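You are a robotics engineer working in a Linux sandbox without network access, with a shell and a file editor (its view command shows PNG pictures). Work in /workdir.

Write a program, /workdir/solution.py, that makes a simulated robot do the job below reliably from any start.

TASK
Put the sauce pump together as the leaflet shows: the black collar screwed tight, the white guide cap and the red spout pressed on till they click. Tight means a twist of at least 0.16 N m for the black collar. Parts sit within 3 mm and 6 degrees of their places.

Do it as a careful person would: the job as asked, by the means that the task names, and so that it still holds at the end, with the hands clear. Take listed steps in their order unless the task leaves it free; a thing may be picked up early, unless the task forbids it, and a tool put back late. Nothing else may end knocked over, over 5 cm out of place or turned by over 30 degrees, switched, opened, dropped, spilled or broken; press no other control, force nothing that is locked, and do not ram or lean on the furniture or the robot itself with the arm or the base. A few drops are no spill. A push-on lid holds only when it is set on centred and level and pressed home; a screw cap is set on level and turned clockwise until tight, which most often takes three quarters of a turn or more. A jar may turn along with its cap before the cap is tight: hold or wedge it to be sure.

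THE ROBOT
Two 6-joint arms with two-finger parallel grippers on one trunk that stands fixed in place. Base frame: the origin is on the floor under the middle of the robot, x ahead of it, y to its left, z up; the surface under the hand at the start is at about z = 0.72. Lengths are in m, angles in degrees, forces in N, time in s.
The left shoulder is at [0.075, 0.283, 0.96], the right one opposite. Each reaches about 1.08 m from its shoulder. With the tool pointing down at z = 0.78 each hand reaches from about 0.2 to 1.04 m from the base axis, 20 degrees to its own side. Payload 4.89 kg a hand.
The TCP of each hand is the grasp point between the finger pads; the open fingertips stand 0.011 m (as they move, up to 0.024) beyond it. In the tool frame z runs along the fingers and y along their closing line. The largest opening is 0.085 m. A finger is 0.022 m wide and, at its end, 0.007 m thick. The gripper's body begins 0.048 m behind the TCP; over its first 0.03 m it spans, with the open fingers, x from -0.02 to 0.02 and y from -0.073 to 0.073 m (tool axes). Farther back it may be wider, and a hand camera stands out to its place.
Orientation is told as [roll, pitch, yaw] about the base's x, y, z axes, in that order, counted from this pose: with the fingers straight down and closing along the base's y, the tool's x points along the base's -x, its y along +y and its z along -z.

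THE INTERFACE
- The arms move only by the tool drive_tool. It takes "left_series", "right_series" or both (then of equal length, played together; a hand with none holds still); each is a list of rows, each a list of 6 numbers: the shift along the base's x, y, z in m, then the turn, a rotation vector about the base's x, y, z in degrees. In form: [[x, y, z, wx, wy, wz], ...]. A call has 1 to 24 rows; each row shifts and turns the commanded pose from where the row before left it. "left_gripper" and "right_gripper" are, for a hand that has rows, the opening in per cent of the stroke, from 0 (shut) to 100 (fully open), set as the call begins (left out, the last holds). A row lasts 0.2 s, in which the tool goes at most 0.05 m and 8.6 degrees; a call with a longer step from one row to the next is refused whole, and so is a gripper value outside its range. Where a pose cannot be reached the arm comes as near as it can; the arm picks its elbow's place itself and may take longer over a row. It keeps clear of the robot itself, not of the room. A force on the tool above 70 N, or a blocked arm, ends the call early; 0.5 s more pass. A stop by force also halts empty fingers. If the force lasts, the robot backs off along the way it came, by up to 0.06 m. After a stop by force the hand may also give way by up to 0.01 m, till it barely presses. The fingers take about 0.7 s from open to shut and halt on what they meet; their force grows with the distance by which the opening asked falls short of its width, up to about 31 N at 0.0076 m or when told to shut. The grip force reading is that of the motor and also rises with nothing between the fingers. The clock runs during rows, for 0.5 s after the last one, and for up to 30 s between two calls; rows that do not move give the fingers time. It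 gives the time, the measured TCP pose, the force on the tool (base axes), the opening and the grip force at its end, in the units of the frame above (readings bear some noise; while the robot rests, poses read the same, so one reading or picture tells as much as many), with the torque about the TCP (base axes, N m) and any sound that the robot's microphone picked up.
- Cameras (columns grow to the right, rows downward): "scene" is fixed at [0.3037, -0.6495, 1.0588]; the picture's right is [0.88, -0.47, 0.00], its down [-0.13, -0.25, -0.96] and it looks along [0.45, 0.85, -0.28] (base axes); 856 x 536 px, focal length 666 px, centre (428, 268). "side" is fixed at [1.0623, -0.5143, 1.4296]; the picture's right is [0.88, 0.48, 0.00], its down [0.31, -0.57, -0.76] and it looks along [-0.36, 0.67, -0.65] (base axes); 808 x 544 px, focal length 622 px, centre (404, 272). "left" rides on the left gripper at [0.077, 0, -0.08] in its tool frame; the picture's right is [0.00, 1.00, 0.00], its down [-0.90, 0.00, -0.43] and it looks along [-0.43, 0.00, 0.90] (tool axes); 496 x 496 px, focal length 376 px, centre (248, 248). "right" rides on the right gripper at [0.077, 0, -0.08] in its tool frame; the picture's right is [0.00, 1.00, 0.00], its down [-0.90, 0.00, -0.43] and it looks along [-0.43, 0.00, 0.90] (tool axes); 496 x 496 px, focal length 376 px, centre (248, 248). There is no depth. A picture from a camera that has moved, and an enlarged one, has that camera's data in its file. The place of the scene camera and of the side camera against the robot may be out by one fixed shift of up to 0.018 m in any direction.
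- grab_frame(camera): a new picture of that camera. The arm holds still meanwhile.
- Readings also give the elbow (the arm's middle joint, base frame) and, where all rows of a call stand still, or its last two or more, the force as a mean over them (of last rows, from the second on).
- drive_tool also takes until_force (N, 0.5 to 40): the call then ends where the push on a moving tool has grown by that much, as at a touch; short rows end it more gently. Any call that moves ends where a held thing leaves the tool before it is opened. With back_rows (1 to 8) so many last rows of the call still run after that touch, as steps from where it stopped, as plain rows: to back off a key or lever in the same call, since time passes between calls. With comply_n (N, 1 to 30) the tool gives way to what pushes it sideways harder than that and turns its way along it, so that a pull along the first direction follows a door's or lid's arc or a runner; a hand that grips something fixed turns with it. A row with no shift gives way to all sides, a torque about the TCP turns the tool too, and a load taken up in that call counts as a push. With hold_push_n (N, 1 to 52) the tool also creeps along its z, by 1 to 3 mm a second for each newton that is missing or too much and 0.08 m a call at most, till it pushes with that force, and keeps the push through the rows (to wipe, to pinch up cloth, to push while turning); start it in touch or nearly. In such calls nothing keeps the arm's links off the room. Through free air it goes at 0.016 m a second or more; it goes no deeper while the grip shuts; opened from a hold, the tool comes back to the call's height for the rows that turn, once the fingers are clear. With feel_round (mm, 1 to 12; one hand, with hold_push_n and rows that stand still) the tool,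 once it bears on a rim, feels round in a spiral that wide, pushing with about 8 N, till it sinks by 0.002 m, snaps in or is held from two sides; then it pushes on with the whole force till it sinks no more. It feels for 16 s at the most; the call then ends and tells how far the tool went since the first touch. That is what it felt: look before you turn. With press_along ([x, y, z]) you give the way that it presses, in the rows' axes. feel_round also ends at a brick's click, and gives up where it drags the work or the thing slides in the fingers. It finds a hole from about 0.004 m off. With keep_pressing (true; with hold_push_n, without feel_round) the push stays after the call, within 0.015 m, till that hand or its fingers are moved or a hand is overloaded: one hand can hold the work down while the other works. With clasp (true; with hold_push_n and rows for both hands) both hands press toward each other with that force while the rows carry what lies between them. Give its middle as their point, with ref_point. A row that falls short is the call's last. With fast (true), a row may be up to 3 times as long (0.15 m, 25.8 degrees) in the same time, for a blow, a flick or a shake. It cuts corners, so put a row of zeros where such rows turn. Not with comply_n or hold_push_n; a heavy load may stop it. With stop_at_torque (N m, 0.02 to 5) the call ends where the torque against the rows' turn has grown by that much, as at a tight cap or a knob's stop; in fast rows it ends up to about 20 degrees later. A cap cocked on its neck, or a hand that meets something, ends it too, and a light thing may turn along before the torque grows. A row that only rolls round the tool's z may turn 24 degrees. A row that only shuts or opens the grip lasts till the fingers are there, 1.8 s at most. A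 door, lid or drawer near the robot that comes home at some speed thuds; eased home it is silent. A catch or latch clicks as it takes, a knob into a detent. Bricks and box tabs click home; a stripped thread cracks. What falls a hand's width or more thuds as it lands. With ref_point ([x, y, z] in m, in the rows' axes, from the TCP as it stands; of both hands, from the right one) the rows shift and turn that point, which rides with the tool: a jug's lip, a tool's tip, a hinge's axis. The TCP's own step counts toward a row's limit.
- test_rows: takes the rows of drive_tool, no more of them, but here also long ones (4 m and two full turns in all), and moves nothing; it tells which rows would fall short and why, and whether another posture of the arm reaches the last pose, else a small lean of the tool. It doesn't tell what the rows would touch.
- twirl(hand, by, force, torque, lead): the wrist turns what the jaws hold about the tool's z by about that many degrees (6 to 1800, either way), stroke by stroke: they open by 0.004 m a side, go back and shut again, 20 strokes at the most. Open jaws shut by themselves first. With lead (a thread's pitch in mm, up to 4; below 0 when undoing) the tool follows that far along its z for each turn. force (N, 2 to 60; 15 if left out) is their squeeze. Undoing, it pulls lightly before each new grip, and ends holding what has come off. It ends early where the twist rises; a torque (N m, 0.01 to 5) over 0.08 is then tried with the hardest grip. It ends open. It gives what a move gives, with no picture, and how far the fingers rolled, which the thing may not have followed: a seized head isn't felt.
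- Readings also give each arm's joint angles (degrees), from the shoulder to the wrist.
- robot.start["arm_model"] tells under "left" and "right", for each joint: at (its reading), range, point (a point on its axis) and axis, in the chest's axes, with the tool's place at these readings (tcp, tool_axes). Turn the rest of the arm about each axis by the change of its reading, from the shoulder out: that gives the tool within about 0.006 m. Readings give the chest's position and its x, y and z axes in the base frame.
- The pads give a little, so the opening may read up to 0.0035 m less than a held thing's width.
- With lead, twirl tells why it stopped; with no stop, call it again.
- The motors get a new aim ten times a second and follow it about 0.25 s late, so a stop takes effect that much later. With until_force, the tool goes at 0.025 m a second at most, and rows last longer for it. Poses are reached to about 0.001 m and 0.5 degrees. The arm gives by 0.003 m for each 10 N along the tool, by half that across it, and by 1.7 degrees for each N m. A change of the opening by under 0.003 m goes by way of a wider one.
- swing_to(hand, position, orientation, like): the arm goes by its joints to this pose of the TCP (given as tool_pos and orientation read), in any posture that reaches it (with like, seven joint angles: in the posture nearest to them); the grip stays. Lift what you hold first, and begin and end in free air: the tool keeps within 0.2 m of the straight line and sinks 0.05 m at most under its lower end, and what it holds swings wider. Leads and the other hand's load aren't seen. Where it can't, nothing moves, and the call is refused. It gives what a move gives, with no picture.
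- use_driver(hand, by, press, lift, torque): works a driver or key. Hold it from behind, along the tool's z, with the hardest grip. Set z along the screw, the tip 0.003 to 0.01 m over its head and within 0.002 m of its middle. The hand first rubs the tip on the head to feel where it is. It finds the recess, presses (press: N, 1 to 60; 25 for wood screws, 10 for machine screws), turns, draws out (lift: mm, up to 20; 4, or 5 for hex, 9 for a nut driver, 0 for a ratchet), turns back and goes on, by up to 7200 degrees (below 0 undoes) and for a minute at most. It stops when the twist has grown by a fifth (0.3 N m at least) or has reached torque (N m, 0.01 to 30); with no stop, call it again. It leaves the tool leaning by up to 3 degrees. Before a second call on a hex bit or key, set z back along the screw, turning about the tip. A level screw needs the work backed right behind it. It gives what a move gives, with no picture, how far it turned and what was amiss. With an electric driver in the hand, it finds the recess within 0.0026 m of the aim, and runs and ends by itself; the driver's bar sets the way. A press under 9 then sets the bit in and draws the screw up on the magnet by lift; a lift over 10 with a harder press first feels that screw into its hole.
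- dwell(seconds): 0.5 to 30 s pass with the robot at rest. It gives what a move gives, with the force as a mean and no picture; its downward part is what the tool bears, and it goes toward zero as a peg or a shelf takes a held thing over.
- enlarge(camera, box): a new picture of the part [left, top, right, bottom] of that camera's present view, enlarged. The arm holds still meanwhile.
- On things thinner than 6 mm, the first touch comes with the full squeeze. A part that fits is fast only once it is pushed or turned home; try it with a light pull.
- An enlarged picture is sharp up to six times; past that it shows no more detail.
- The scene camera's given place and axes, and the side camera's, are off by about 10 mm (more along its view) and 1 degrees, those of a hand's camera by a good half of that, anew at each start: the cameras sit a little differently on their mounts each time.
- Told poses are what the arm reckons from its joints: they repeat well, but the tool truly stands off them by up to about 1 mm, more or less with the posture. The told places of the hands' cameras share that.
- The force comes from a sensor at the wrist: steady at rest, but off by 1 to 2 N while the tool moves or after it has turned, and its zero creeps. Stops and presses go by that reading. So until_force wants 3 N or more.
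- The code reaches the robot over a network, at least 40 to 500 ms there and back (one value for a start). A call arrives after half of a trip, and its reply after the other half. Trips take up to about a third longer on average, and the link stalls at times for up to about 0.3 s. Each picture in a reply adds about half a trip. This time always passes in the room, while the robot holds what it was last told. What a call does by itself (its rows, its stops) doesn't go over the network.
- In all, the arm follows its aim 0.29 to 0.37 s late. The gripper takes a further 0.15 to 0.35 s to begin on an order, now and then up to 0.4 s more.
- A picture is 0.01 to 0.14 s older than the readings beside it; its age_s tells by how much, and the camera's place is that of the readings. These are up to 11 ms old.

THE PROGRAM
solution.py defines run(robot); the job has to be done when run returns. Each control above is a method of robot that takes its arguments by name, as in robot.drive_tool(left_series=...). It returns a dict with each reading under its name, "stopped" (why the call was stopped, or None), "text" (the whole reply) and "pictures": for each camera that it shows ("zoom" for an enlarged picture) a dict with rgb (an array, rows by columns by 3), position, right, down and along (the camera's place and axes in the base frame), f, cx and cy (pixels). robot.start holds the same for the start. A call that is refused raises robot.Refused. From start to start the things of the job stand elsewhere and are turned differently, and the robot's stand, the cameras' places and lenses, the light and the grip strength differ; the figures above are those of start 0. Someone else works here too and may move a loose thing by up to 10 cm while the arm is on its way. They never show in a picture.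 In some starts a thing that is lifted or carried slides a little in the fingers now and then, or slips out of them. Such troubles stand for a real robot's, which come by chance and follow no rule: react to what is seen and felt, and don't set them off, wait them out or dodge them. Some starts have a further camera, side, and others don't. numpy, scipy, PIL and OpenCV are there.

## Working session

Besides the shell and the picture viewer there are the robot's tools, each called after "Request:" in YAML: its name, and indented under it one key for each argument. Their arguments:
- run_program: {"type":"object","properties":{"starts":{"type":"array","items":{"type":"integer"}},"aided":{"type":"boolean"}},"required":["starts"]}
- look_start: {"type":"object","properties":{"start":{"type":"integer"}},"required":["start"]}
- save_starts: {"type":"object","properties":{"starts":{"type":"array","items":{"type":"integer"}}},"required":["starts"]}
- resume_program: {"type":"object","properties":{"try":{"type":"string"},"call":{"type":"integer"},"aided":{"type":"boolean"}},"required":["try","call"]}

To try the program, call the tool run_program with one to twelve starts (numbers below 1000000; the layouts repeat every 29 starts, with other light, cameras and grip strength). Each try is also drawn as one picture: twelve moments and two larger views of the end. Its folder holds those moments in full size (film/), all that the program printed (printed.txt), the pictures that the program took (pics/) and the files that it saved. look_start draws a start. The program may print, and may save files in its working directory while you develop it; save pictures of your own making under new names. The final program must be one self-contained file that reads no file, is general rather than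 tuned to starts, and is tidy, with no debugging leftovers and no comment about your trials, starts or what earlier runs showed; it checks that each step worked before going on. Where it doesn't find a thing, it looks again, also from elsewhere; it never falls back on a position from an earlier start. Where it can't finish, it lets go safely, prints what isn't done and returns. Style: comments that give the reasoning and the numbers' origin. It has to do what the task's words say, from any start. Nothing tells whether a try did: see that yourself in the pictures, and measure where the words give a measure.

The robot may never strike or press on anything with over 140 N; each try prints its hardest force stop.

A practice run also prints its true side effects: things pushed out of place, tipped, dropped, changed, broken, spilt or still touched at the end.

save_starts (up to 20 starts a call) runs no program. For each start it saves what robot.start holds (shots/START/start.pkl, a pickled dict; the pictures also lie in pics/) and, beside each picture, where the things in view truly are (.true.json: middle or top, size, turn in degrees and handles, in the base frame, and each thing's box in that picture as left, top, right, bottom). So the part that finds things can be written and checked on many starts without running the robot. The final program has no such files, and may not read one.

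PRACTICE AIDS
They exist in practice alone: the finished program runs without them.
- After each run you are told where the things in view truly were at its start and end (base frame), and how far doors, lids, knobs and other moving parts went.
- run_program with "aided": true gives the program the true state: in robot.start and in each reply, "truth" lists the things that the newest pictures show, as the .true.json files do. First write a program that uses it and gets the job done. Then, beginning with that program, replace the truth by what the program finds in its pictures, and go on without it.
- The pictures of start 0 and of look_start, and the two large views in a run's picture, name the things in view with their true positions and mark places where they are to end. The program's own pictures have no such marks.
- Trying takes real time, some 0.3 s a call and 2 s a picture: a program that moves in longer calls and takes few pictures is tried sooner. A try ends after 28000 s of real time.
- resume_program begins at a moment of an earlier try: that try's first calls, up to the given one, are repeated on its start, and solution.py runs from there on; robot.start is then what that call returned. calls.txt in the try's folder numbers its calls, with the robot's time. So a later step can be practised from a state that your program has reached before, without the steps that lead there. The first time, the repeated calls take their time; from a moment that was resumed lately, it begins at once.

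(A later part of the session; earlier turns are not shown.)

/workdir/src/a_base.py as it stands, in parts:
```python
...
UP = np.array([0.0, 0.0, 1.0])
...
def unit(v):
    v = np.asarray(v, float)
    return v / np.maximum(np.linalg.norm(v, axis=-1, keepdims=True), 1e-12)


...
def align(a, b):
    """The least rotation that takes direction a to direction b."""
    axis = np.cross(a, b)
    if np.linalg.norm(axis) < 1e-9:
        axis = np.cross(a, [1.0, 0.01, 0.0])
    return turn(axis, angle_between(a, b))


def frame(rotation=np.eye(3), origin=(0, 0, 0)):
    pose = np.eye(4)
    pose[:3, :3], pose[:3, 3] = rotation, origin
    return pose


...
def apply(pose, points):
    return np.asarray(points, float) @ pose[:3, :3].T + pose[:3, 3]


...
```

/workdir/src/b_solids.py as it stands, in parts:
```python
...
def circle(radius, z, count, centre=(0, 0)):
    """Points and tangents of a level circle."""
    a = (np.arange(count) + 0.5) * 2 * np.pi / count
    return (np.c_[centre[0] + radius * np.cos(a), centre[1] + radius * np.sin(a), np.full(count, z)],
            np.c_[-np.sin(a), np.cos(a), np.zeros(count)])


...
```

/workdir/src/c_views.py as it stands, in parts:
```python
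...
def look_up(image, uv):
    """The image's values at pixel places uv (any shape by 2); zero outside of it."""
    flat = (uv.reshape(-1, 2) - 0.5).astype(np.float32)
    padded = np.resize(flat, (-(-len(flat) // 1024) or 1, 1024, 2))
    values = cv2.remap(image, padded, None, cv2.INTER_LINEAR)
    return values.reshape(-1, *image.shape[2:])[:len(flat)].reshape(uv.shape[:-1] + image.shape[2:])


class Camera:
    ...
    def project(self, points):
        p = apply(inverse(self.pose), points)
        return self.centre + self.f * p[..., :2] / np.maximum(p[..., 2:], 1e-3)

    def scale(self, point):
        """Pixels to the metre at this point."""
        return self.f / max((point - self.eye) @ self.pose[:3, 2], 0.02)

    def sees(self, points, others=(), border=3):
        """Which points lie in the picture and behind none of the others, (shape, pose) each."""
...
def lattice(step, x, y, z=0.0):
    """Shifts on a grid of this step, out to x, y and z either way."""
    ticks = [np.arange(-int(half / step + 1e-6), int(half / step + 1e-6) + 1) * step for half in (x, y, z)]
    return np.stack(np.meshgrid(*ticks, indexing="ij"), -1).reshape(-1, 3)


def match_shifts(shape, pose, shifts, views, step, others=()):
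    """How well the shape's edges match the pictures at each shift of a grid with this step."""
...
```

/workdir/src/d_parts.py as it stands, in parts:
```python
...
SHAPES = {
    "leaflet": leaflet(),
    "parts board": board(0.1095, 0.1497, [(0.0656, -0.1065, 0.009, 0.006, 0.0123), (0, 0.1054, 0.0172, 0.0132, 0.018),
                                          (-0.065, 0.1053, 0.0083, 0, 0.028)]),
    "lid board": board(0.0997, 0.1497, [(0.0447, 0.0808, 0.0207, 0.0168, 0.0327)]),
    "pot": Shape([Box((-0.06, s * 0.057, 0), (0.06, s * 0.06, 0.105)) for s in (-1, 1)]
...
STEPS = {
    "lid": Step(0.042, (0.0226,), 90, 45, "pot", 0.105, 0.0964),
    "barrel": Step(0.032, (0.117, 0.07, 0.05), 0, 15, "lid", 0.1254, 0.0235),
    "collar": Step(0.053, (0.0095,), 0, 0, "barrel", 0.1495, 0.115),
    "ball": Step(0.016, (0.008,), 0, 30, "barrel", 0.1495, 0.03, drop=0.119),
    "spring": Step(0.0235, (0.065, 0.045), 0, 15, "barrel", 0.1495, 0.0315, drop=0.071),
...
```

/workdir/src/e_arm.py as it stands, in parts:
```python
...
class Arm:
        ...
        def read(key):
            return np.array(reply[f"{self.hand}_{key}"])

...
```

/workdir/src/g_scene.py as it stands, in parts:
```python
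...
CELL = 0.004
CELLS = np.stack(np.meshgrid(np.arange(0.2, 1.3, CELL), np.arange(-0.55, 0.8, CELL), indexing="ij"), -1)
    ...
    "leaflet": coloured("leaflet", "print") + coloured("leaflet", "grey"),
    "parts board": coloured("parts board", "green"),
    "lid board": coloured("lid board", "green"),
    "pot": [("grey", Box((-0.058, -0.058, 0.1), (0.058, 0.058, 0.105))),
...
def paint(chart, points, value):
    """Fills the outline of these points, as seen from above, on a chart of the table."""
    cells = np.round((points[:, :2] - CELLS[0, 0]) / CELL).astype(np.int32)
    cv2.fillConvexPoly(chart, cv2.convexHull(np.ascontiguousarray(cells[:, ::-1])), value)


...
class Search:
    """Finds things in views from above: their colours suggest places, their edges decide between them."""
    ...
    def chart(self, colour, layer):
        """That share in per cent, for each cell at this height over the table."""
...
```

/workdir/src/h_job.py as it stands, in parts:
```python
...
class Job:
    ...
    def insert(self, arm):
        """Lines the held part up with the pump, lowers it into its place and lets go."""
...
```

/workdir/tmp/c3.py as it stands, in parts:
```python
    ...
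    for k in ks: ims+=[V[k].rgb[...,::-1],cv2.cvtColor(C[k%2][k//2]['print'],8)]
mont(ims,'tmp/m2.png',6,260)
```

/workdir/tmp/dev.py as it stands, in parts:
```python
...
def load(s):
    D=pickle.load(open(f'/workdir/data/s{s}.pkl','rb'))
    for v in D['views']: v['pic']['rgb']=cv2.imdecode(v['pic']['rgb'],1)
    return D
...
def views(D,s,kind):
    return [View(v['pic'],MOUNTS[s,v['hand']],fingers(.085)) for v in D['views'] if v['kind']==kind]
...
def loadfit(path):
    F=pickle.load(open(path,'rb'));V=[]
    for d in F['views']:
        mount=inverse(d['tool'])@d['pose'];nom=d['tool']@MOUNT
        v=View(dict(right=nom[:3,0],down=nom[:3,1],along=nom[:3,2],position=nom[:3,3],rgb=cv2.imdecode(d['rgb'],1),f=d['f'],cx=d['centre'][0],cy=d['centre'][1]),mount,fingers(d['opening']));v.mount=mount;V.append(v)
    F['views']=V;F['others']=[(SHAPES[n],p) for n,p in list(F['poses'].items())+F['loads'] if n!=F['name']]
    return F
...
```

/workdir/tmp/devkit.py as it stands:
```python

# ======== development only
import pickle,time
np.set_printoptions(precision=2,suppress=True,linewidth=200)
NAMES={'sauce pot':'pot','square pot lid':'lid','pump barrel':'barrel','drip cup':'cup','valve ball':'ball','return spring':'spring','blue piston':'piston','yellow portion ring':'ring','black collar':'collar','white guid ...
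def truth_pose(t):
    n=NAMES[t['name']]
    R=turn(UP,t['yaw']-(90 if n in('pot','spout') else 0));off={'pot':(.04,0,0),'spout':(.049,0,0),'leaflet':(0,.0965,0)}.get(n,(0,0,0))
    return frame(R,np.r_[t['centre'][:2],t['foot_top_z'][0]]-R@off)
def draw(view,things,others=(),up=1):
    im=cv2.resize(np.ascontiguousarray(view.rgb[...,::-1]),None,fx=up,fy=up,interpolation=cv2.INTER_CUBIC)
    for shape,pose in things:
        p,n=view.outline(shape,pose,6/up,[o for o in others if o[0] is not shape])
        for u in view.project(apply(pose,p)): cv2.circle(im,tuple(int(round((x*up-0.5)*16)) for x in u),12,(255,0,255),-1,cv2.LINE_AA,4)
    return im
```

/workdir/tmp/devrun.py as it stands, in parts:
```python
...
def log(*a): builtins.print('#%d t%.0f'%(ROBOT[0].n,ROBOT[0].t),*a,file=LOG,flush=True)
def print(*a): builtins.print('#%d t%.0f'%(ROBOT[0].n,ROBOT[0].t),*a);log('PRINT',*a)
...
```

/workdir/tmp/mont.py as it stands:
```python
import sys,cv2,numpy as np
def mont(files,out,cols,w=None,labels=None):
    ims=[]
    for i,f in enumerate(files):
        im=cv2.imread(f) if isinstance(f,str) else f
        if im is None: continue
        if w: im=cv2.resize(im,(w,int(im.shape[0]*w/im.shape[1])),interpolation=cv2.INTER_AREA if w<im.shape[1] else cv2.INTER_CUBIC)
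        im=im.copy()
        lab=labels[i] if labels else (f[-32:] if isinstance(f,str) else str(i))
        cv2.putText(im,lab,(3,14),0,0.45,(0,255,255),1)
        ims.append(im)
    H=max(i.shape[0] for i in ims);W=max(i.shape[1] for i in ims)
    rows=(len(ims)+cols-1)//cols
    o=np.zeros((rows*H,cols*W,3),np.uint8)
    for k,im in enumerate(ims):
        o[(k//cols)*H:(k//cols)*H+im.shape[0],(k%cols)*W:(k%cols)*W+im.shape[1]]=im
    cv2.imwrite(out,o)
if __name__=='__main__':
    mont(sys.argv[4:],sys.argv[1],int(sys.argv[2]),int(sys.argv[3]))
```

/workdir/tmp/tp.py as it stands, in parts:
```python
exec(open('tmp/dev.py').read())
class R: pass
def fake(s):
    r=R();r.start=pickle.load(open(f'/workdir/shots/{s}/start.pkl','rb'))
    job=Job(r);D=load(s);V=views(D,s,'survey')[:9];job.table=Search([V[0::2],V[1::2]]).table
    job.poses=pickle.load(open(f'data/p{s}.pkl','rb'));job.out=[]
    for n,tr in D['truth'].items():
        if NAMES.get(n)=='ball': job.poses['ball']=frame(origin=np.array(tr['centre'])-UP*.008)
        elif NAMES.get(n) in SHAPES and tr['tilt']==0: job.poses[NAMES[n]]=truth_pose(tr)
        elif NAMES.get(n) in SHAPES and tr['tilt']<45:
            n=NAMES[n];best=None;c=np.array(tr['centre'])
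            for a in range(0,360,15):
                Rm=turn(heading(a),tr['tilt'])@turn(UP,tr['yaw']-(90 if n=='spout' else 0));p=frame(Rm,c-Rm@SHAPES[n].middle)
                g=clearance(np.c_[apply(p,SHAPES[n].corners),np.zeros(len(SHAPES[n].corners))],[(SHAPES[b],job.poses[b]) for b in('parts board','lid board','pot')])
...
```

View /workdir/tmp/m.png

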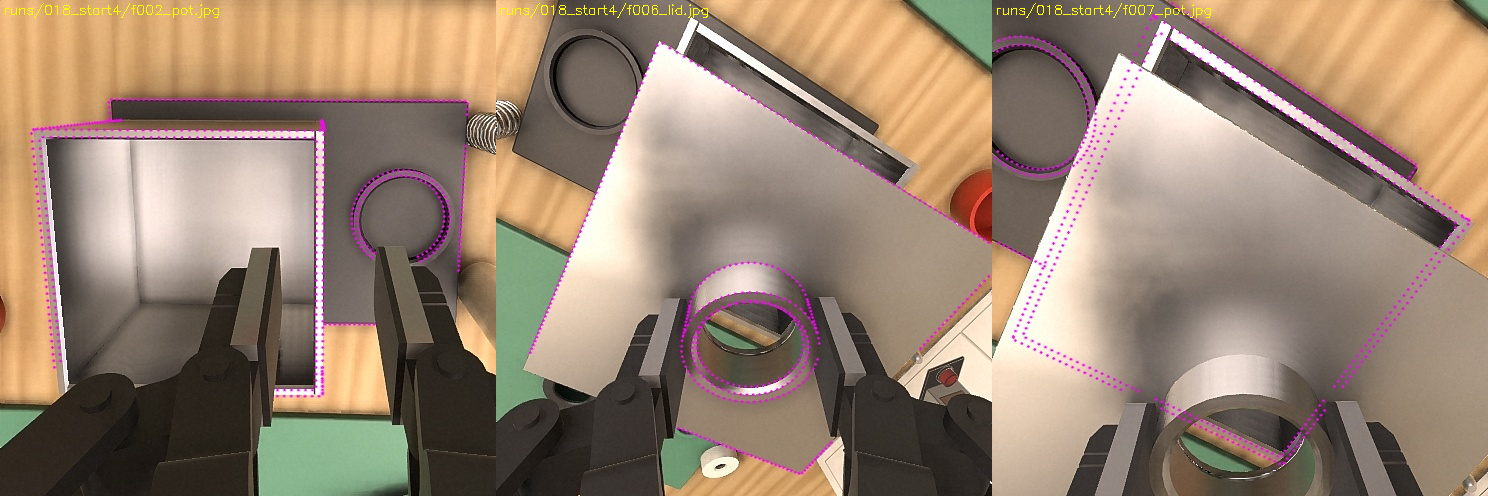

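```bash
cd /workdir; for s in 0 1 14; do echo == $s; grep -h "FIT.* ball\|PRINT\|PLAN ball" runs/018_start$s/log.txt | cut -c1-190 | head -14; grep -h SURVEY runs/018_start$s/log.txt | grep -o "'ball': [^]]*]"| tr '\n' ' '; done; echo; echo == 2;  grep -h "FIT.* spring\|PRINT\|PLAN spring" runs/018_start2/log.txt | cut -c1-190 | head -14; grep -h SURVEY runs/018_start2/log.txt | grep -o "'spring': [^]]*]"| tr '\n' ' '
```

```text
== 0
#118 t355 FIT f023 check ball share 0.00 moved [0. 0. 0. 0. 0. 0.] at [785.6 173.9 750. ] ERR [-114.4  228.9   22. ] tilt 0 true 0 0.0s
#122 t362 FIT f024 inspect ball share 0.39 moved [-0.3 -6.4 -0.3  0.  -0.   0. ] at [902.4 -60.4 719. ] ERR [ 2.4 -5.4 -9. ] tilt 0 true 0 0.3s
#122 t362 PRINT ball: the ball is not where it was expected
#148 t428 FIT f025 check ball share 0.00 moved [0. 0. 0. 0. 0. 0.] at [784.8 173.6 750. ] ERR [-115.2  228.6   22. ] tilt 0 true 0 0.0s
#152 t436 FIT f026 inspect ball share 0.16 moved [-5.   6.7  0.6 -0.  -0.  -0. ] at [594.7 766.2 720.8] ERR [-305.3  821.2   -7.2] tilt 0 true 0 0.3s
#152 t436 PRINT ball: the ball is not where it was expected
#178 t500 FIT f027 check ball share 0.00 moved [0. 0. 0. 0. 0. 0.] at [784.5 174.  750. ] ERR [-115.5  229.    22. ] tilt 0 true 0 0.0s
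#182 t508 FIT f028 inspect ball share 0.70 moved [ 1.1 -0.2 -0.  -0.   0.   0. ] at [900.2 -55.3 727.6] ERR [ 0.2 -0.3 -0.4] tilt 0 true 0 0.4s
#182 t508 FIT f029 inspect ball share 0.53 moved [-0.2  0.  -0.   0.   0.   0. ] at [900.  -55.3 728. ] ERR [ 0.  -0.3 -0. ] tilt 0 true 0 0.3s
#182 t508 PLAN ball ('right', 'cost 3.0 lean 15', 0.032, True) 0.6s
#185 t519 FIT f030 pick ball share 0.68 moved [ 0.9  0.1 -0.  -0.   0.   0. ] at [900.9 -55.2 728. ] ERR [ 0.9 -0.2 -0. ] tilt 0 true 0 0.2s
#191 t529 FIT f031 measure_load ball share 0.72 moved [ 0.2  0.4 -0.  -0.   0.   0. ] at [784.1 174.7 924.4] ERR [1.1 0.7 0.4] tilt 0 true 1 0.3s
#195 t535 FIT f033 measure_load ball share 0.76 moved [-0.4 -0.   0.6  0.  -0.   0. ] at [786.2 174.3 869.4] ERR [1.2 0.3 0.4] tilt 0 true 1 0.4s
#199 t544 FIT f034 check ball share 0.00 moved [0. 0. 0. 0. 0. 0.] at [786.5 174.5 750. ] ERR [1.5 0.5 0. ] tilt 0 true 70 0.0s
'ball': [3, 1, -9] 'ball': [-300, 815, -8] 'ball': [-1, 0, 0] == 1
#117 t361 FIT f023 check ball share 0.00 moved [0. 0. 0. 0. 0. 0.] at [824.7  28.4 750. ] ERR [352.7   1.4  22. ] tilt 0 true 0 0.0s
#121 t368 FIT f024 inspect ball share 0.47 moved [-2.2  3.3 -0.6 -0.  -0.  -0. ] at [472.8  28.4 726.4] ERR [ 0.8  1.4 -1.6] tilt 0 true 0 0.3s
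#121 t368 FIT f025 inspect ball share 0.30 moved [ 0.6  0.2 -0.  -0.   0.  -0. ] at [473.4  28.5 728. ] ERR [ 1.4  1.5 -0. ] tilt 0 true 0 0.2s
#121 t368 PLAN ball ('left', 'cost 1.6 lean 0', 0.032, True) 0.3s
#123 t371 FIT f026 pick ball share 0.35 moved [-0.8  0.6 -0.  -0.  -0.  -0. ] at [472.7  29.2 728. ] ERR [ 0.7  2.2 -0. ] tilt 0 true 0 0.2s
#123 t371 PRINT ball: the ball is not where it was expected
#149 t442 FIT f027 check ball share 0.00 moved [0. 0. 0. 0. 0. 0.] at [825.9  25.5 750. ] ERR [353.9  -1.5  22. ] tilt 0 true 0 0.0s
#153 t450 FIT f028 inspect ball share 0.55 moved [-2.1  3.4 -0.3 -0.  -0.  -0. ] at [472.7  28.4 726.5] ERR [ 0.7  1.4 -1.5] tilt 0 true 0 0.3s
#153 t450 FIT f029 inspect ball share 0.28 moved [ 0.6  0.2 -0.  -0.   0.   0. ] at [473.3  28.6 728. ] ERR [ 1.3  1.6 -0. ] tilt 0 true 0 0.3s
#153 t450 PLAN ball ('left', 'cost 1.6 lean 0', 0.032, True) 0.4s
#155 t452 FIT f030 pick ball share 0.38 moved [-0.8  0.5 -0.  -0.  -0.  -0. ] at [472.5  29.1 728. ] ERR [ 0.5  2.1 -0. ] tilt 0 true 0 0.2s
#155 t452 PRINT ball: the ball is not where it was expected
#181 t519 FIT f031 check ball share 0.00 moved [0. 0. 0. 0. 0. 0.] at [826.1  25.1 750. ] ERR [354.1  -1.9  22. ] tilt 0 true 0 0.0s
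#185 t527 FIT f032 inspect ball share 0.34 moved [-0.2 -1.  -7.4  0.   0.   0. ] at [473.7  25.6 720.6] ERR [ 1.7 -1.4 -7.4] tilt 0 true 0 0.4s
'ball': [3, -2, -1] 'ball': [3, -2, -1] 'ball': [2, 0, 0] 'ball': [3, -3, -1] 'ball': [3, -2, -1] 'ball': [2, 0, 0] == 14
#98 t324 FIT f018 check ball share 0.00 moved [0. 0. 0. 0. 0. 0.] at [750.6  97.1 750. ] ERR [340.6  43.1  22. ] tilt 0 true 0 0.0s
#102 t334 FIT f019 inspect ball share 0.38 moved [ 7.4 -1.7  0.3  0.   0.   0. ] at [414.6  52.2 720. ] ERR [ 4.6 -1.8 -8. ] tilt 0 true 0 0.3s
#102 t334 PRINT ball: the ball is not where it was expected
#128 t406 FIT f020 check ball share 0.00 moved [0. 0. 0. 0. 0. 0.] at [750.7  96.5 750. ] ERR [340.7  42.5  22. ] tilt 0 true 0 0.0s
#132 t413 FIT f021 inspect ball share 0.42 moved [ 2.4 -4.4  1.2  0.   0.  -0. ] at [410.   48.7 720.8] ERR [ 0.  -5.3 -7.2] tilt 0 true 0 0.3s
#132 t413 FIT f022 inspect ball share 0.37 moved [ 0.  -0.5 -0.   0.   0.   0. ] at [410.1  48.3 720. ] ERR [ 0.1 -5.7 -8. ] tilt 0 true 0 0.2s
#132 t413 PLAN ball None 3.5s
#132 t413 PRINT ball: no hand can get at the ball
#158 t492 FIT f023 check ball share 0.00 moved [0. 0. 0. 0. 0. 0.] at [751.1  96.  750. ] ERR [341.1  42.   22. ] tilt 0 true 0 0.0s
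#162 t500 FIT f024 inspect ball share 0.40 moved [ 1.9 -4.9  0.6  0.   0.   0. ] at [409.9  48.6 720.6] ERR [-0.1 -5.4 -7.4] tilt 0 true 0 0.3s
#162 t500 FIT f025 inspect ball share 0.37 moved [ 0.  -0.3  0.   0.   0.   0. ] at [409.9  48.3 720. ] ERR [-0.1 -5.7 -8. ] tilt 0 true 0 0.2s
#162 t500 PLAN ball None 3.7s
#162 t500 PRINT ball: no hand can get at the ball
#188 t580 FIT f026 check ball share 0.00 moved [0. 0. 0. 0. 0. 0.] at [751.2  97.  750. ] ERR [341.2  43.   22. ] tilt 0 true 0 0.0s
'ball': [-3, 0, -8] 'ball': [-2, -1, -8] 'ball': [-2, 0, -8] 'ball': [-3, -2, -8] 'ball': [377, -540, -8] 'ball': [684, 632, -8] 
== 2
#136 t420 FIT f030 check spring share 0.14 moved [-6.5 -0.1 -0.5  0.  -0.  -0. ] at [729.7 104.6 751. ] ERR [108.7 322.6  61.7] tilt 0 true 90 0.2s
#140 t430 FIT f031 inspect spring share 0.33 moved [ 3.3 -0.4 -0.5 -1.6 -1.5 -1.2] at [ 646.8 -246.   729.9] ERR [-0.8  4.  -4.3] tilt 94 true 90 0.4s
#140 t430 PRINT spring: the spring is not where it was expected
#166 t506 FIT f032 check spring share 0.13 moved [-1.4 -3.7 -0.2  0.  -0.  -0. ] at [734.4 100.  751.3] ERR [113.4 318.   62.1] tilt 0 true 90 0.3s
#170 t515 FIT f033 inspect spring share 0.40 moved [ 3.7 -2.5 -1.8  1.1  1.  -0.3] at [ 647.2 -247.5  728.2] ERR [-1.5  1.7 -0.9] tilt 87 true 90 0.4s
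#170 t515 PLAN spring ('right', 'cost 10.6 lean 90', 0.0395, False) 4.0s
#173 t529 FIT f034 pick spring share 0.36 moved [-0.6 -0.6 -0.6  0.   0.  -0. ] at [ 646.6 -248.1  727.6] ERR [-2.1  1.1 -1.5] tilt 87 true 90 0.2s
#173 t529 PRINT spring: the spring is not where it was expected
#198 t597 FIT f035 check spring share 0.13 moved [ 3.  -0.3  0.1  0.   0.   0. ] at [739.6 104.1 751.6] ERR [118.6 322.1  62.3] tilt 0 true 90 0.2s
#202 t606 FIT f036 inspect spring share 0.37 moved [ 2.6 -0.3  2.8  0.2  0.2 -0.5] at [ 593.5 -186.   731.1] ERR [-0.1  0.5  0. ] tilt 90 true 90 0.5s
#202 t606 PRINT spring: the spring is not where it was expected
#228 t682 FIT f037 check spring share 0.13 moved [ 0.3 -0.  -1.3  0.   0.   0. ] at [735.7 103.2 750.2] ERR [114.7 321.2  60.9] tilt 0 true 90 0.3s
#232 t692 FIT f038 inspect spring share 0.14 moved [ 0.3  0.   0.8 -0.4 -0.9 -0.1] at [ 597.8 -194.2  720.6] ERR [-23.   20.1  31.1] tilt 5 true 90 0.6s
#232 t692 PRINT spring: the spring is not where it was expected
'spring': [-5, 4, -2] 'spring': [-5, 4, 0] 'spring': [-2, 1, -3] 'spring': [-23, 20, 30] 'spring': [519, 917, 0] 'spring': [491, 912, -1] 
```

```bash
cd /workdir; sed -n '/#44 /,/#49 /p' runs/018_start9/log.txt | cut -c1-330; grep -h "SURVEY" runs/018_start9/log.txt | grep -o "'lid': [^]]*]"; sed -n '/#165 /,/#177 /p' runs/018_start9/log.txt | cut -c1-200;  sed -n '/#217 /,/#221 /p' runs/018_start14/log.txt | cut -c1-250
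```

```text
#44 t120     drive l 10 {'until_force': 5} [0.8722, 0.3033, 0.763] F [-0.1, -0.4, -0.2] T [0.08, -0.01, -0.01] o 0.0585 
#45 t122     drive l 1 {'left_gripper': 40.0} [0.8721, 0.3032, 0.7631] F [0.4, -0.3, -0.3] T [0.01, -0.03, 0.04] o 0.0405 
#46 t124     drive l 3  [0.8721, 0.3033, 0.7842] F [0.4, -0.4, -0.9] T [0.09, 0.07, -0.01] o 0.0395 
#47 t125     drive l 11  [0.8726, 0.3045, 0.7811] F [1.1, 1.2, -1.1] T [-0.13, 0.12, 0.0] o 0.034 {'stopped': 'stopped in row 2 (left hand): the held thing left the tool; the commanded pose is now the measured one'}
#47 t125 PRINT lid: the lid slipped out of the fingers
#48 t127     drive l 1 {'left_gripper': 49.4} [0.872, 0.3031, 0.7836] F [0.1, 0.0, -0.6] T [0.03, 0.03, -0.01] o 0.042 
#49 t130     drive l 15  [0.8725, 0.3044, 0.9993] F [0.2, -0.1, -0.8] T [0.04, 0.04, -0.02] o 0.042 
'lid': [1, 0, 0]
'lid': [0, 0, 0]
'lid': [0, 0, 1]
#165 t490 FIT f033 check spring share 0.11 moved [ 2.7  1.4  0.2 -0.   0.  -0. ] at [853.1  49.1 752.4] ERR [-18.3 174.2  32.2] tilt 1 true 0 0.3s
#165 t490 CHECK spring True
#166 t494     drive l 4 {'left_gripper': 100.0} [0.8437, -0.1119, 0.8814] F [1.2, 0.7, 0.6] T [-0.04, 0.15, 0.0] o 0.0853 
#168 t499     drive l 16 {'left_gripper': 100.0} [0.8486, -0.1055, 0.8813] F [-1.4, -1.5, -1.2] T [0.12, -0.19, 0.09] o 0.0853 
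#169 t499 FIT f034 inspect spring share 0.48 moved [ 2.4 -0.5 -0.4 -0.5 -2.6  0. ] at [ 871.8 -125.5  720.6] ERR [ 0.5 -0.1  0.4] tilt 1 true 0 0.7s
#169 t499 FIT f035 inspect spring share 0.46 moved [-0.1  0.5 -0.  -0.  -0.   0. ] at [ 871.7 -125.   720. ] ERR [ 0.7  0.  -0.3] tilt 0 true 0 0.4s
#169 t499 PLAN spring ('right', 'cost 1.6 lean 15', 0.0395, True) 0.3s
#170 t507     drive l 23  [0.4198, 0.4202, 1.1006] F [-0.7, -1.0, -0.3] T [0.11, -0.05, 0.02] o 0.0853 
#171 t511     drive r 18 {'right_gripper': 46.5} [0.8588, -0.1362, 0.8535] F [-1.2, 0.0, -0.6] T [0.02, -0.16, -0.03] o 0.04 
#172 t511 FIT f036 pick spring share 0.66 moved [ 0.4  1.4  0.  -0.  -0.  -0. ] at [ 872.1 -123.6  720. ] ERR [ 1.1  1.4 -0.3] tilt 0 true 0 0.2s
#173 t513     drive r 1  [0.8619, -0.1328, 0.839] F [-0.1, 0.2, -0.3] T [-0.01, 0.0, -0.01] o 0.04 
#174 t516     drive r 10 {'until_force': 5} [0.8711, -0.1244, 0.7945] F [0.4, -0.2, 0.2] T [0.03, 0.07, 0.0] o 0.04 
#175 t518     drive r 1 {'right_gripper': 18.2} [0.8712, -0.1246, 0.7945] F [0.3, -0.4, -0.4] T [0.08, 0.02, 0.0] o 0.0232 
#176 t520     drive r 3  [0.8712, -0.1248, 0.8151] F [-0.2, 0.2, -1.6] T [0.02, -0.05, -0.04] o 0.0232 
#176 t520 PRINT spring: the right hand cannot put the spring down
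#177 t523     drive r 13  [0.871, -0.1247, 0.9996] F [0.0, -0.3, -1.0] T [0.07, -0.03, -0.04] o 0.0232 
#217 t659     drive l 18 {'left_gripper': 100.0} [0.7319, 0.021, 0.9319] F [-0.9, 0.3, -0.8] T [-0.03, -0.18, 0.02] o 0.0853 
#218 t659 FIT f028 check ball share 0.00 moved [0. 0. 0. 0. 0. 0.] at [750.8  96.5 750. ] ERR [340.8  42.5  22. ] tilt 0 true 0 0.0s
#218 t659 CHECK ball True
#219 t664     drive l 18  [0.4202, 0.4198, 1.0994] F [0.9, -0.4, 0.1] T [0.09, 0.16, -0.01] o 0.0853 
#220 t667     drive r 14 {'right_gripper': 100.0} [0.711, -0.4688, 0.9623] F [-1.9, 2.3, -0.3] T [-0.19, -0.05, -0.05] o 0.0853 {'stopped': 'stopped in row 12 (right hand): the force on the tool passed its limit at 84 N (the readings are from after t
#220 t667 PRINT ball: the right hand stopped: stopped in row 12 (right hand): the force on the tool passed its limit at 84 N (the readings are from after the stop); the commanded pose is now the measured one
#221 t668     drive r 1 {'right_gripper': 100.0} [0.7108, -0.4677, 0.9622] F [-3.1, 1.4, 0.9] T [-0.08, -0.16, -0.06] o 0.0853 {'stops so far': '1, the hardest at 84 N'}
```

```bash
cd /workdir; python3 - <<'E'
import sys;sys.path.insert(0,'tmp')
import cv2,numpy as np
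F=['018_start0/f024_ball','018_start1/f024_ball','018_start14/f019_ball','018_start2/f031_spring']
ims=[cv2.imread(f'runs/{f}.jpg') for f in F]
ims=[cv2.resize(i,(750,375),interpolation=cv2.INTER_AREA) for i in ims]
cv2.imwrite('tmp/m.png',np.vstack([np.hstack(ims[:2]),np.hstack(ims[2:])]))
E
```

```text
(no output)
```

View /workdir/tmp/m.png

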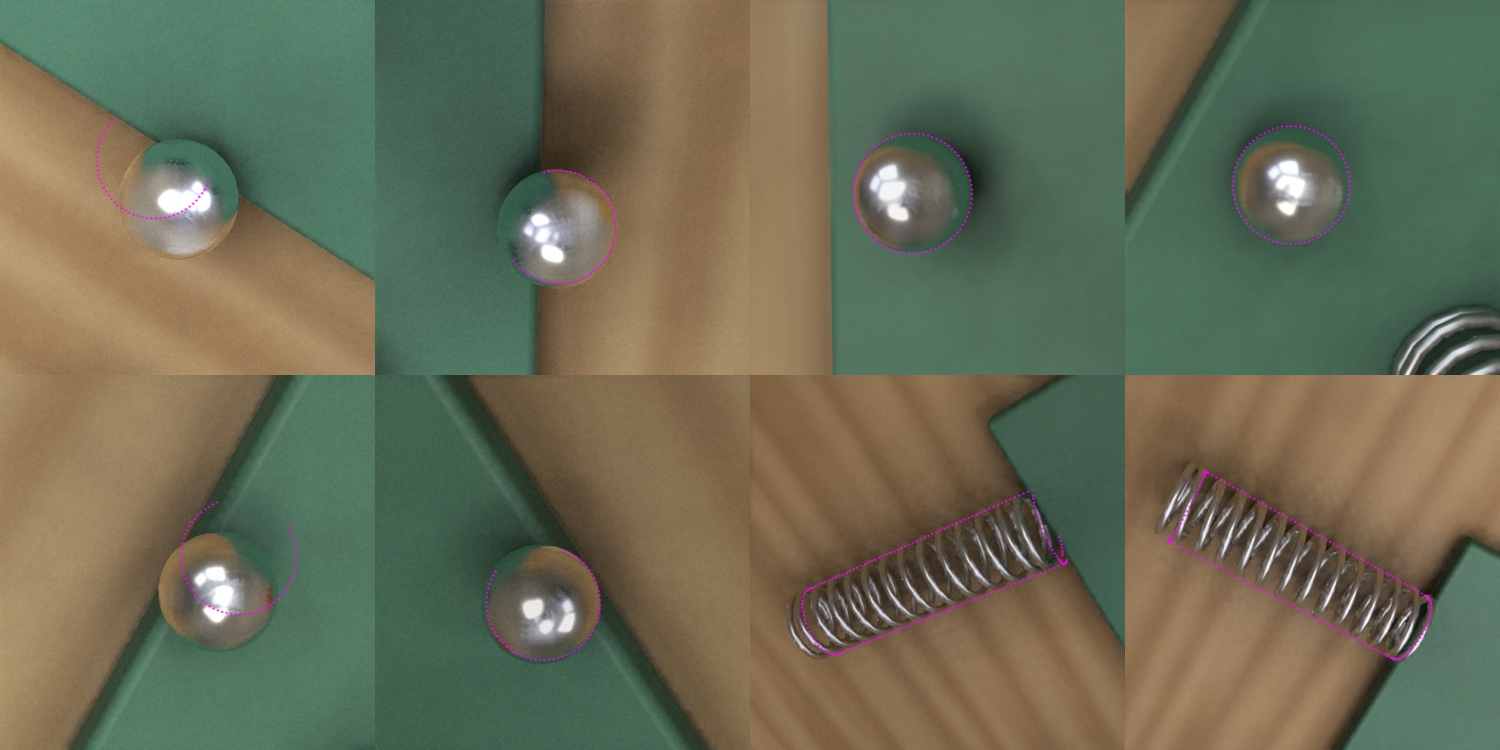

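```bash
cd /workdir; grep -h "left_gripper': 40.0" runs/018_start*/log.txt | cut -c1-140; ls runs/018_start14/film | head -3; python3 - <<'E'
import cv2,numpy as np,glob
ims=[cv2.imread(f) for s in (14,1,2,4) for f in [glob.glob(f'shots/{s}/pics/*scene.png')[0]]]
ims=[cv2.resize(i,(640,400),interpolation=cv2.INTER_AREA) for i in ims]
cv2.imwrite('tmp/m.png',np.vstack([np.hstack(ims[:2]),np.hstack(ims[2:])]))
E
```

```text
#36 t89     drive l 1 {'left_gripper': 40.0} [0.7145, 0.4498, 0.7643] F [-0.1, 0.0, 0.1] T [-0.07, -0.09, -0.05] o 0.0405 
#36 t94     drive l 1 {'left_gripper': 40.0} [0.8575, 0.354, 0.7636] F [-0.5, -0.1, -0.2] T [0.07, 0.05, 0.03] o 0.0422 
#36 t100     drive l 1 {'left_gripper': 40.0} [0.8905, 0.4448, 0.7633] F [-0.7, 1.0, -0.1] T [-0.24, -0.15, -0.05] o 0.042 
#36 t103     drive l 1 {'left_gripper': 40.0} [0.8648, 0.4521, 0.7618] F [-0.5, -0.4, 2.5] T [0.05, -0.05, -0.02] o 0.042 
#45 t117     drive l 1 {'left_gripper': 40.0} [0.9536, 0.3543, 0.7633] F [0.4, -0.2, 0.1] T [-0.01, -0.08, 0.01] o 0.042 
#45 t122     drive l 1 {'left_gripper': 40.0} [0.8721, 0.3032, 0.7631] F [0.4, -0.3, -0.3] T [0.01, -0.03, 0.04] o 0.0405 
#82 t222     drive l 1 {'left_gripper': 40.0} [0.8714, 0.304, 0.764] F [0.4, 0.2, 0.0] T [0.04, -0.02, -0.04] o 0.0405 
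#290 t794     drive l 1 {'left_gripper': 40.0} [0.848, 0.0495, 0.9019] F [0.0, 0.1, -0.1] T [-0.03, 0.01, 0.01] o 0.034 
00_0s.png
01_27s.png
02_80s.png
```

```bash
cd /workdir; cat > tmp/a3.py <<'E'
exec(open('tmp/dev.py').read())
ims=[];allp=[]
for s in range(20):
    D=load(s);V=views(D,s,'survey')[:9];S=Search([V[0::2],V[1::2]]);P=pickle.load(open(f'data/p{s}.pkl','rb'))
    im=np.zeros(S.table.shape+(3,),np.uint8);im[S.table>0]=90
    im[(S.chart('wood',0)>45)]+=np.uint8([0,40,80])
    for n in('leaflet','parts board','lid board','pot'):
        paint(im,apply(P[n],SHAPES[n].corners),(0,160,0) if 'board' in n else (200,200,200))
    for n,t in D['truth'].items():
        if NAMES.get(n) in STEPS:
            i,j=((np.array(t['centre'][:2])-CELLS[0,0])/CELL).astype(int);cv2.circle(im,(int(j),int(i)),3,(0,0,255),-1)
            allp.append(np.r_[t['centre'],NAMES[n]=='ball'])
    im=im[::-1,::-1].copy();cv2.putText(im,str(s),(3,14),0,.5,(0,255,255));ims.append(cv2.resize(im,None,fx=.8,fy=.8,interpolation=cv2.INTER_AREA))
cv2.imwrite('tmp/m2.png',np.vstack([np.hstack(ims[k:k+5]) for k in range(0,20,5)]))
a=np.array(allp);print(a.min(0),a.max(0),(a[a[:,3]>0,2]*1000).round())
E
python3 tmp/a3.py
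```

```text
[ 0.34 -0.29  0.73  0.  ] [1.08 0.58 0.79 1.  ] [736. 736. 728. 728. 728. 736. 728. 728. 736. 736. 736. 728. 728. 736. 736. 736. 728. 728. 728. 736.]
```

View /workdir/tmp/m.png

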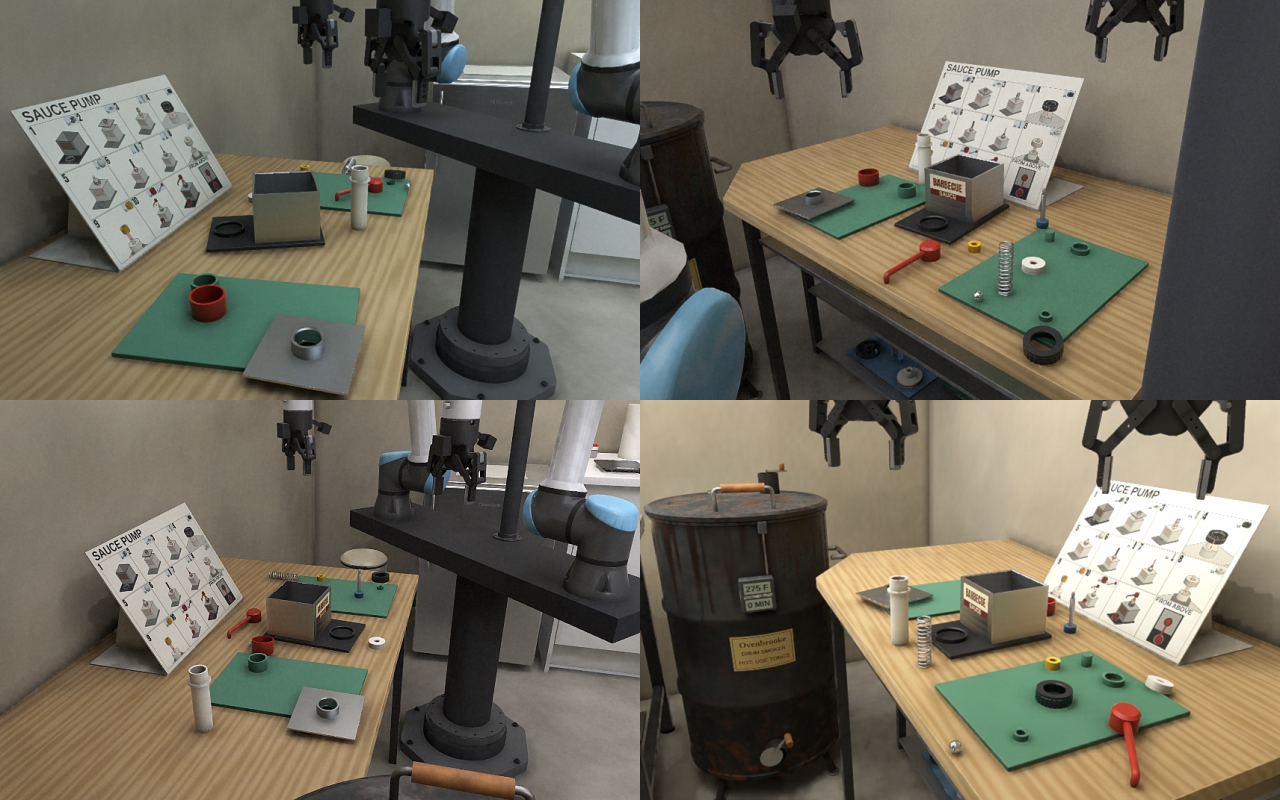

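View /workdir/tmp/m2.png

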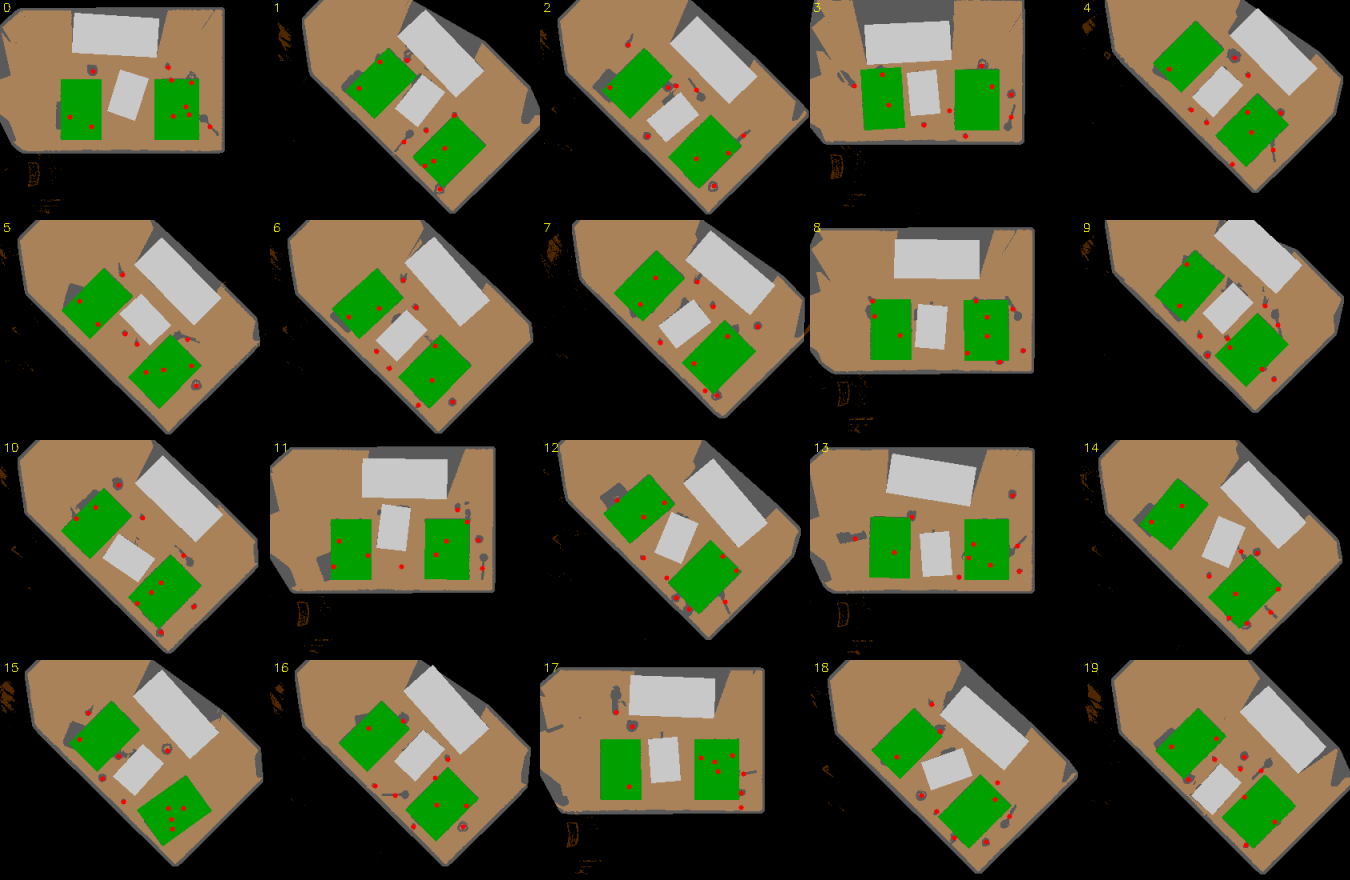

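```bash
cd /workdir
cat > tmp/b0.py <<'E'
exec(open('tmp/dev.py').read())
from collections import Counter
D=load(0);print(Counter(v['kind'] for v in D['views']),[k for k in D['views'][12]], [ (v['kind'],v.get('name')) for v in D['views']][9:30])
import json
j=json.load(open(sorted(glob.glob('runs/018_start1/pics/*.json'))[8]));print({k:(v if not isinstance(v,list) or len(v)<5 else '...') for k,v in j.items()});print(sorted(glob.glob('runs/018_start1/pics/*.png'))[:18])
E
python3 tmp/b0.py | cut -c1-1200
```

```text
Counter({'survey': 10, 'fingers': 6, 'yellow portion ring': 4, 'white guide cap': 3, 'valve ball': 3, 'square pot lid': 2, 'return spring': 2, 'blue piston': 2, 'black collar': 2, 'red spout': 2, 'drip cup': 2, 'sauce pot': 1}) ['hand', 'kind', 'pic', 'pos', 'ori', 'opening', 'q'] [('white guide cap', None), ('survey', None), ('return spring', None), ('blue piston', None), ('black collar', None), ('red spout', None), ('survey', None), ('square pot lid', None), ('drip cup', None), ('survey', None), ('valve ball', None), ('blue piston', None), ('yellow portion ring', None), ('black collar', None), ('white guide cap', None), ('fingers', None), ('fingers', None), ('fingers', None), ('fingers', None), ('fingers', None), ('fingers', None)]
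{'position': [0.464, 0.3224, 1.2086], 'right': [-0.4549, 0.8853, 0.0973], 'down': [0.8619, 0.4101, 0.2984], 'along': [0.2242, 0.2195, -0.9495], 'f': 376.0, 'cx': 248.0, 'cy': 248.0, 'age_s': 0.047}
['runs/018_start1/pics/000_left.png', 'runs/018_start1/pics/000_right.png', 'runs/018_start1/pics/000_scene.png', 'runs/018_start1/pics/000_side.png', 'runs/018_start1/pics/001_zoom.png', 'runs/018_start1/pics/002_zoom.png', 'runs/018_start1/pics/003_zoom.png', 'runs/018_start1/pics/004_zoom.png', 'runs/018_start1/pics/008_left.png', 'runs/018_start1/pics/010_left.png', 'runs/018_start1/pics/013_left.png', 'runs/018_start1/pics/015_left.png', 'runs/018_start1/pics/019_left.png', 'runs/018_start1/pics/023_right.png', 'runs/018_start1/pics/026_right.png', 'runs/018_start1/pics/028_right.png', 'runs/018_start1/pics/031_right.png', 'runs/018_start1/pics/036_zoom.png']
```

```bash
cd /workdir; cat > tmp/bdata.py <<'E'
exec(open('tmp/dev.py').read())
def ball_sets():
    out=[]
    for s in range(20):
        D=load(s);V=views(D,s,'valve ball');P=pickle.load(open(f'data/p{s}.pkl','rb'))
        if V: out.append(dict(tag=f's{s}',views=V,centre=np.array(D['truth']['valve ball']['centre']),poses=P))
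    for f in sorted(glob.glob('runs/01[58]_start*/f*_ball.jpg')):
        F=loadfit(f[:-9]+'.pkl');t=F['truth']
        if t and t['centre'][2]<.74 and not F['loads'] and F['span']>.003 and all(v.sees(np.array([t['centre']]),border=30)[0] for v in F['views']):
            out.append(dict(tag=f[5:-9],views=F['views'],centre=np.array(t['centre']),poses=F['poses']))
    return out
E
cat > tmp/b1.py <<'E'
exec(open('tmp/bdata.py').read())
S=ball_sets();print(len(S),sum(len(d['views']) for d in S))
g=lattice(.06,1.7,1.7)[:,:2];rho=np.hypot(*g.T);g=g[rho<1.7];rho=rho[rho<1.7]
Z=[];Y=[];tiles=[]
for d in S:
    for v in d['views']:
        way=unit(v.eye-d['centre']);ax=align(UP,way);n=np.c_[g,np.sqrt(np.maximum(1-rho**2,0))]@ax.T
        z=np.where(rho<1,(2*(n@way)[:,None]*n-way)[:,2],-1-(rho-1))
        y=np.log(look_up(v.smooth,v.project(d['centre']+.008*np.c_[g,0*rho]@ax.T)).min(1)+1);y-=np.median(y[rho>1.2]);Z.append(z);Y.append(y)
        u=v.project(d['centre']);r=.008*v.scale(d['centre']);k=100/(3.2*r)
        tiles.append(cv2.warpAffine(v.rgb[...,::-1].copy(),np.array([[k,0,50-k*u[0]],[0,k,50-k*u[1]]]),(100,100),flags=cv2.INTER_AREA))
Z=np.concatenate(Z);Y=np.concatenate(Y)
for a in np.arange(-1.7,1,.15): m=(Z>=a)&(Z<a+.15);print('%.2f:%.2f±%.2f'%(a+.07,np.median(Y[m]),Y[m].std()),end=' ')
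tiles=(tiles+[0*tiles[0]]*15)[:len(tiles)//15*15+15][:75]
cv2.imwrite('tmp/m.png',np.vstack([np.hstack(tiles[k:k+15]) for k in range(0,len(tiles),15)]))
E
python3 tmp/b1.py
```

```text
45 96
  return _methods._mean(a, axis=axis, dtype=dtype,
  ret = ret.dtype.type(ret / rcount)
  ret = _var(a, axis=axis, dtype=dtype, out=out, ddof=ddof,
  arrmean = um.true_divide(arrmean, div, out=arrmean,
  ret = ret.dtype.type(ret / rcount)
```

View /workdir/tmp/m.png

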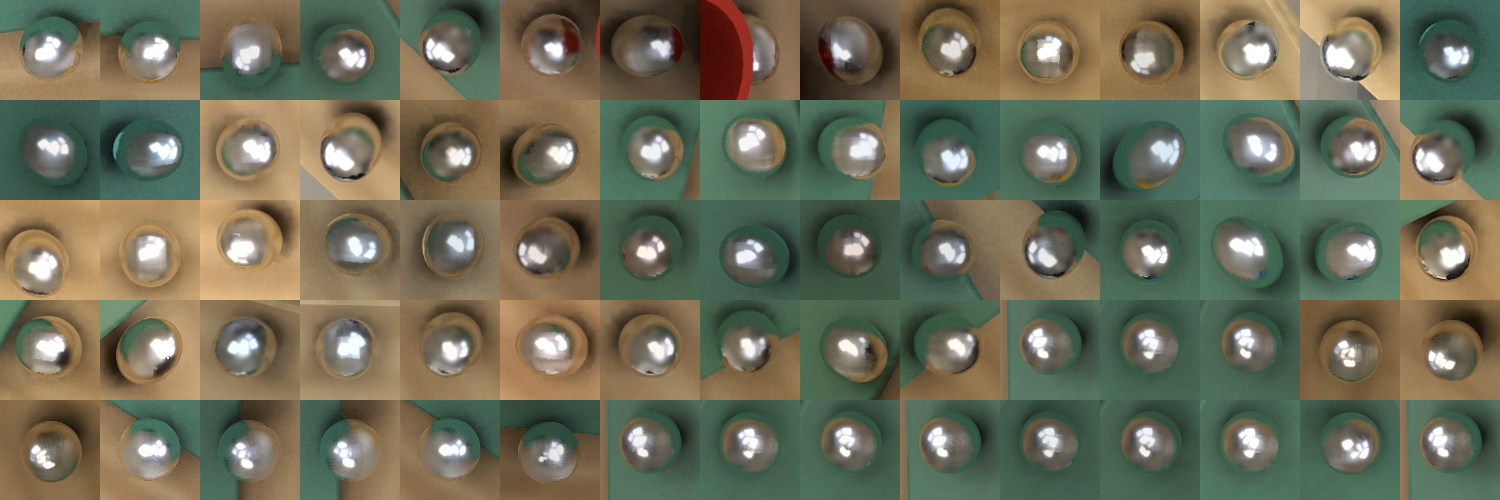

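```bash
cd /workdir; cat > tmp/b2.py <<'E'
exec(open('tmp/bdata.py').read())
S=ball_sets()
def maps(v):
    L=np.log(v.smooth);return L.min(2),L.min(2)-L.max(2)
def match(v,centre,shifts,out=1.5):
    g=lattice(.16,out,out);g=g[np.linalg.norm(g,axis=1)<out];rho=np.linalg.norm(g,axis=1)
    way=unit(v.eye-centre);g=g@align(UP,way).T;h=np.sqrt(np.maximum(1-rho**2,0))
    z=np.where(rho<1,2*h*(g[:,2]+h*way[2])-way[2],-1)
    uv=v.project(centre+.008*g+shifts[:,None]);res=[]
    a,b=maps(v)
    for im,t in((a,np.maximum(z,0)**2),(b,np.clip((z+.1)/.5,0,1)),(a+b,np.clip(z,0,1))):
        y=look_up(im,np.clip(uv,1,v.size-1));y=y-y.mean(1,keepdims=True);t=t-t.mean()
        res.append((y@t)/np.linalg.norm(t)/np.sqrt((y*y).sum(1)+len(t)*.05**2))
    e=match_shifts(SHAPES['ball'],frame(origin=centre-UP*.008),shifts,[v],.0005)
    return res+[res[2]+.5*e,res[2]+1.5*e]
sh=lattice(.0005,.008,.008);E=[];Q=[]
for d in S:
    R=np.array([match(v,d['centre'],sh) for v in d['views']]).mean(0)
    E.append(np.linalg.norm(sh[R.argmax(1)],axis=1)*1e3);Q.append(R.max(1))
E=np.array(E);Q=np.array(Q)
print('err med',np.median(E,0),'p90',np.percentile(E,90,0),'max',E.max(0));print('score min',Q.min(0),'p10',np.percentile(Q,10,0),'med',np.median(Q,0))
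print([(d['tag'],e.round(1).tolist()) for d,e in zip(S,E) if e[2]>1.7])
E
python3 tmp/b2.py
```

```text
err med [2.   1.41 1.5  1.41 1.41] p90 [4.   2.06 3.54 2.88 2.24] max [4.12 3.16 4.03 3.16 3.04]
score min [0.58 0.5  0.65 0.79 1.13] p10 [0.67 0.61 0.76 0.94 1.29] med [0.74 0.73 0.82 1.02 1.49]
[('s1', [1.8, 1.6, 1.8, 2.0, 2.0]), ('s3', [2.0, 1.4, 2.0, 1.6, 1.6]), ('s7', [2.1, 1.1, 1.8, 0.7, 0.7]), ('s8', [2.2, 1.6, 2.2, 1.8, 0.7]), ('s10', [3.8, 1.8, 2.9, 2.2, 2.2]), ('s12', [2.9, 1.4, 2.9, 2.8, 1.4]), ('s18', [2.5, 1.8, 2.1, 1.8, 1.5]), ('015_start1/f026', [3.5, 1.8, 3.2, 2.5, 2.1]), ('015_start1/f027', [4.1, 2.2, 3.6, 2.7, 2.2]), ('018_start1/f024', [3.5, 1.8, 3.2, 2.1, 2.1]), ('018_start1/f026', [4.0, 2.1, 3.5, 3.2, 2.2]), ('018_start1/f028', [4.0, 1.8, 3.6, 2.9, 2.1]), ('018_start1/f030', [4.0, 2.1, 4.0, 3.2, 2.2]), ('018_start1/f032', [2.7, 1.5, 2.1, 2.1, 2.1]), ('018_start1/f034', [3.5, 1.8, 3.2, 2.1, 2.1]), ('018_start1/f036', [4.0, 2.0, 4.0, 3.0, 3.0]), ('018_start1/f038', [3.5, 1.8, 3.2, 2.1, 2.1]), ('018_start1/f040', [4.1, 2.1, 3.5, 3.2, 2.2]), ('018_start1/f042', [2.9, 1.6, 2.7, 2.1, 2.1])]
```

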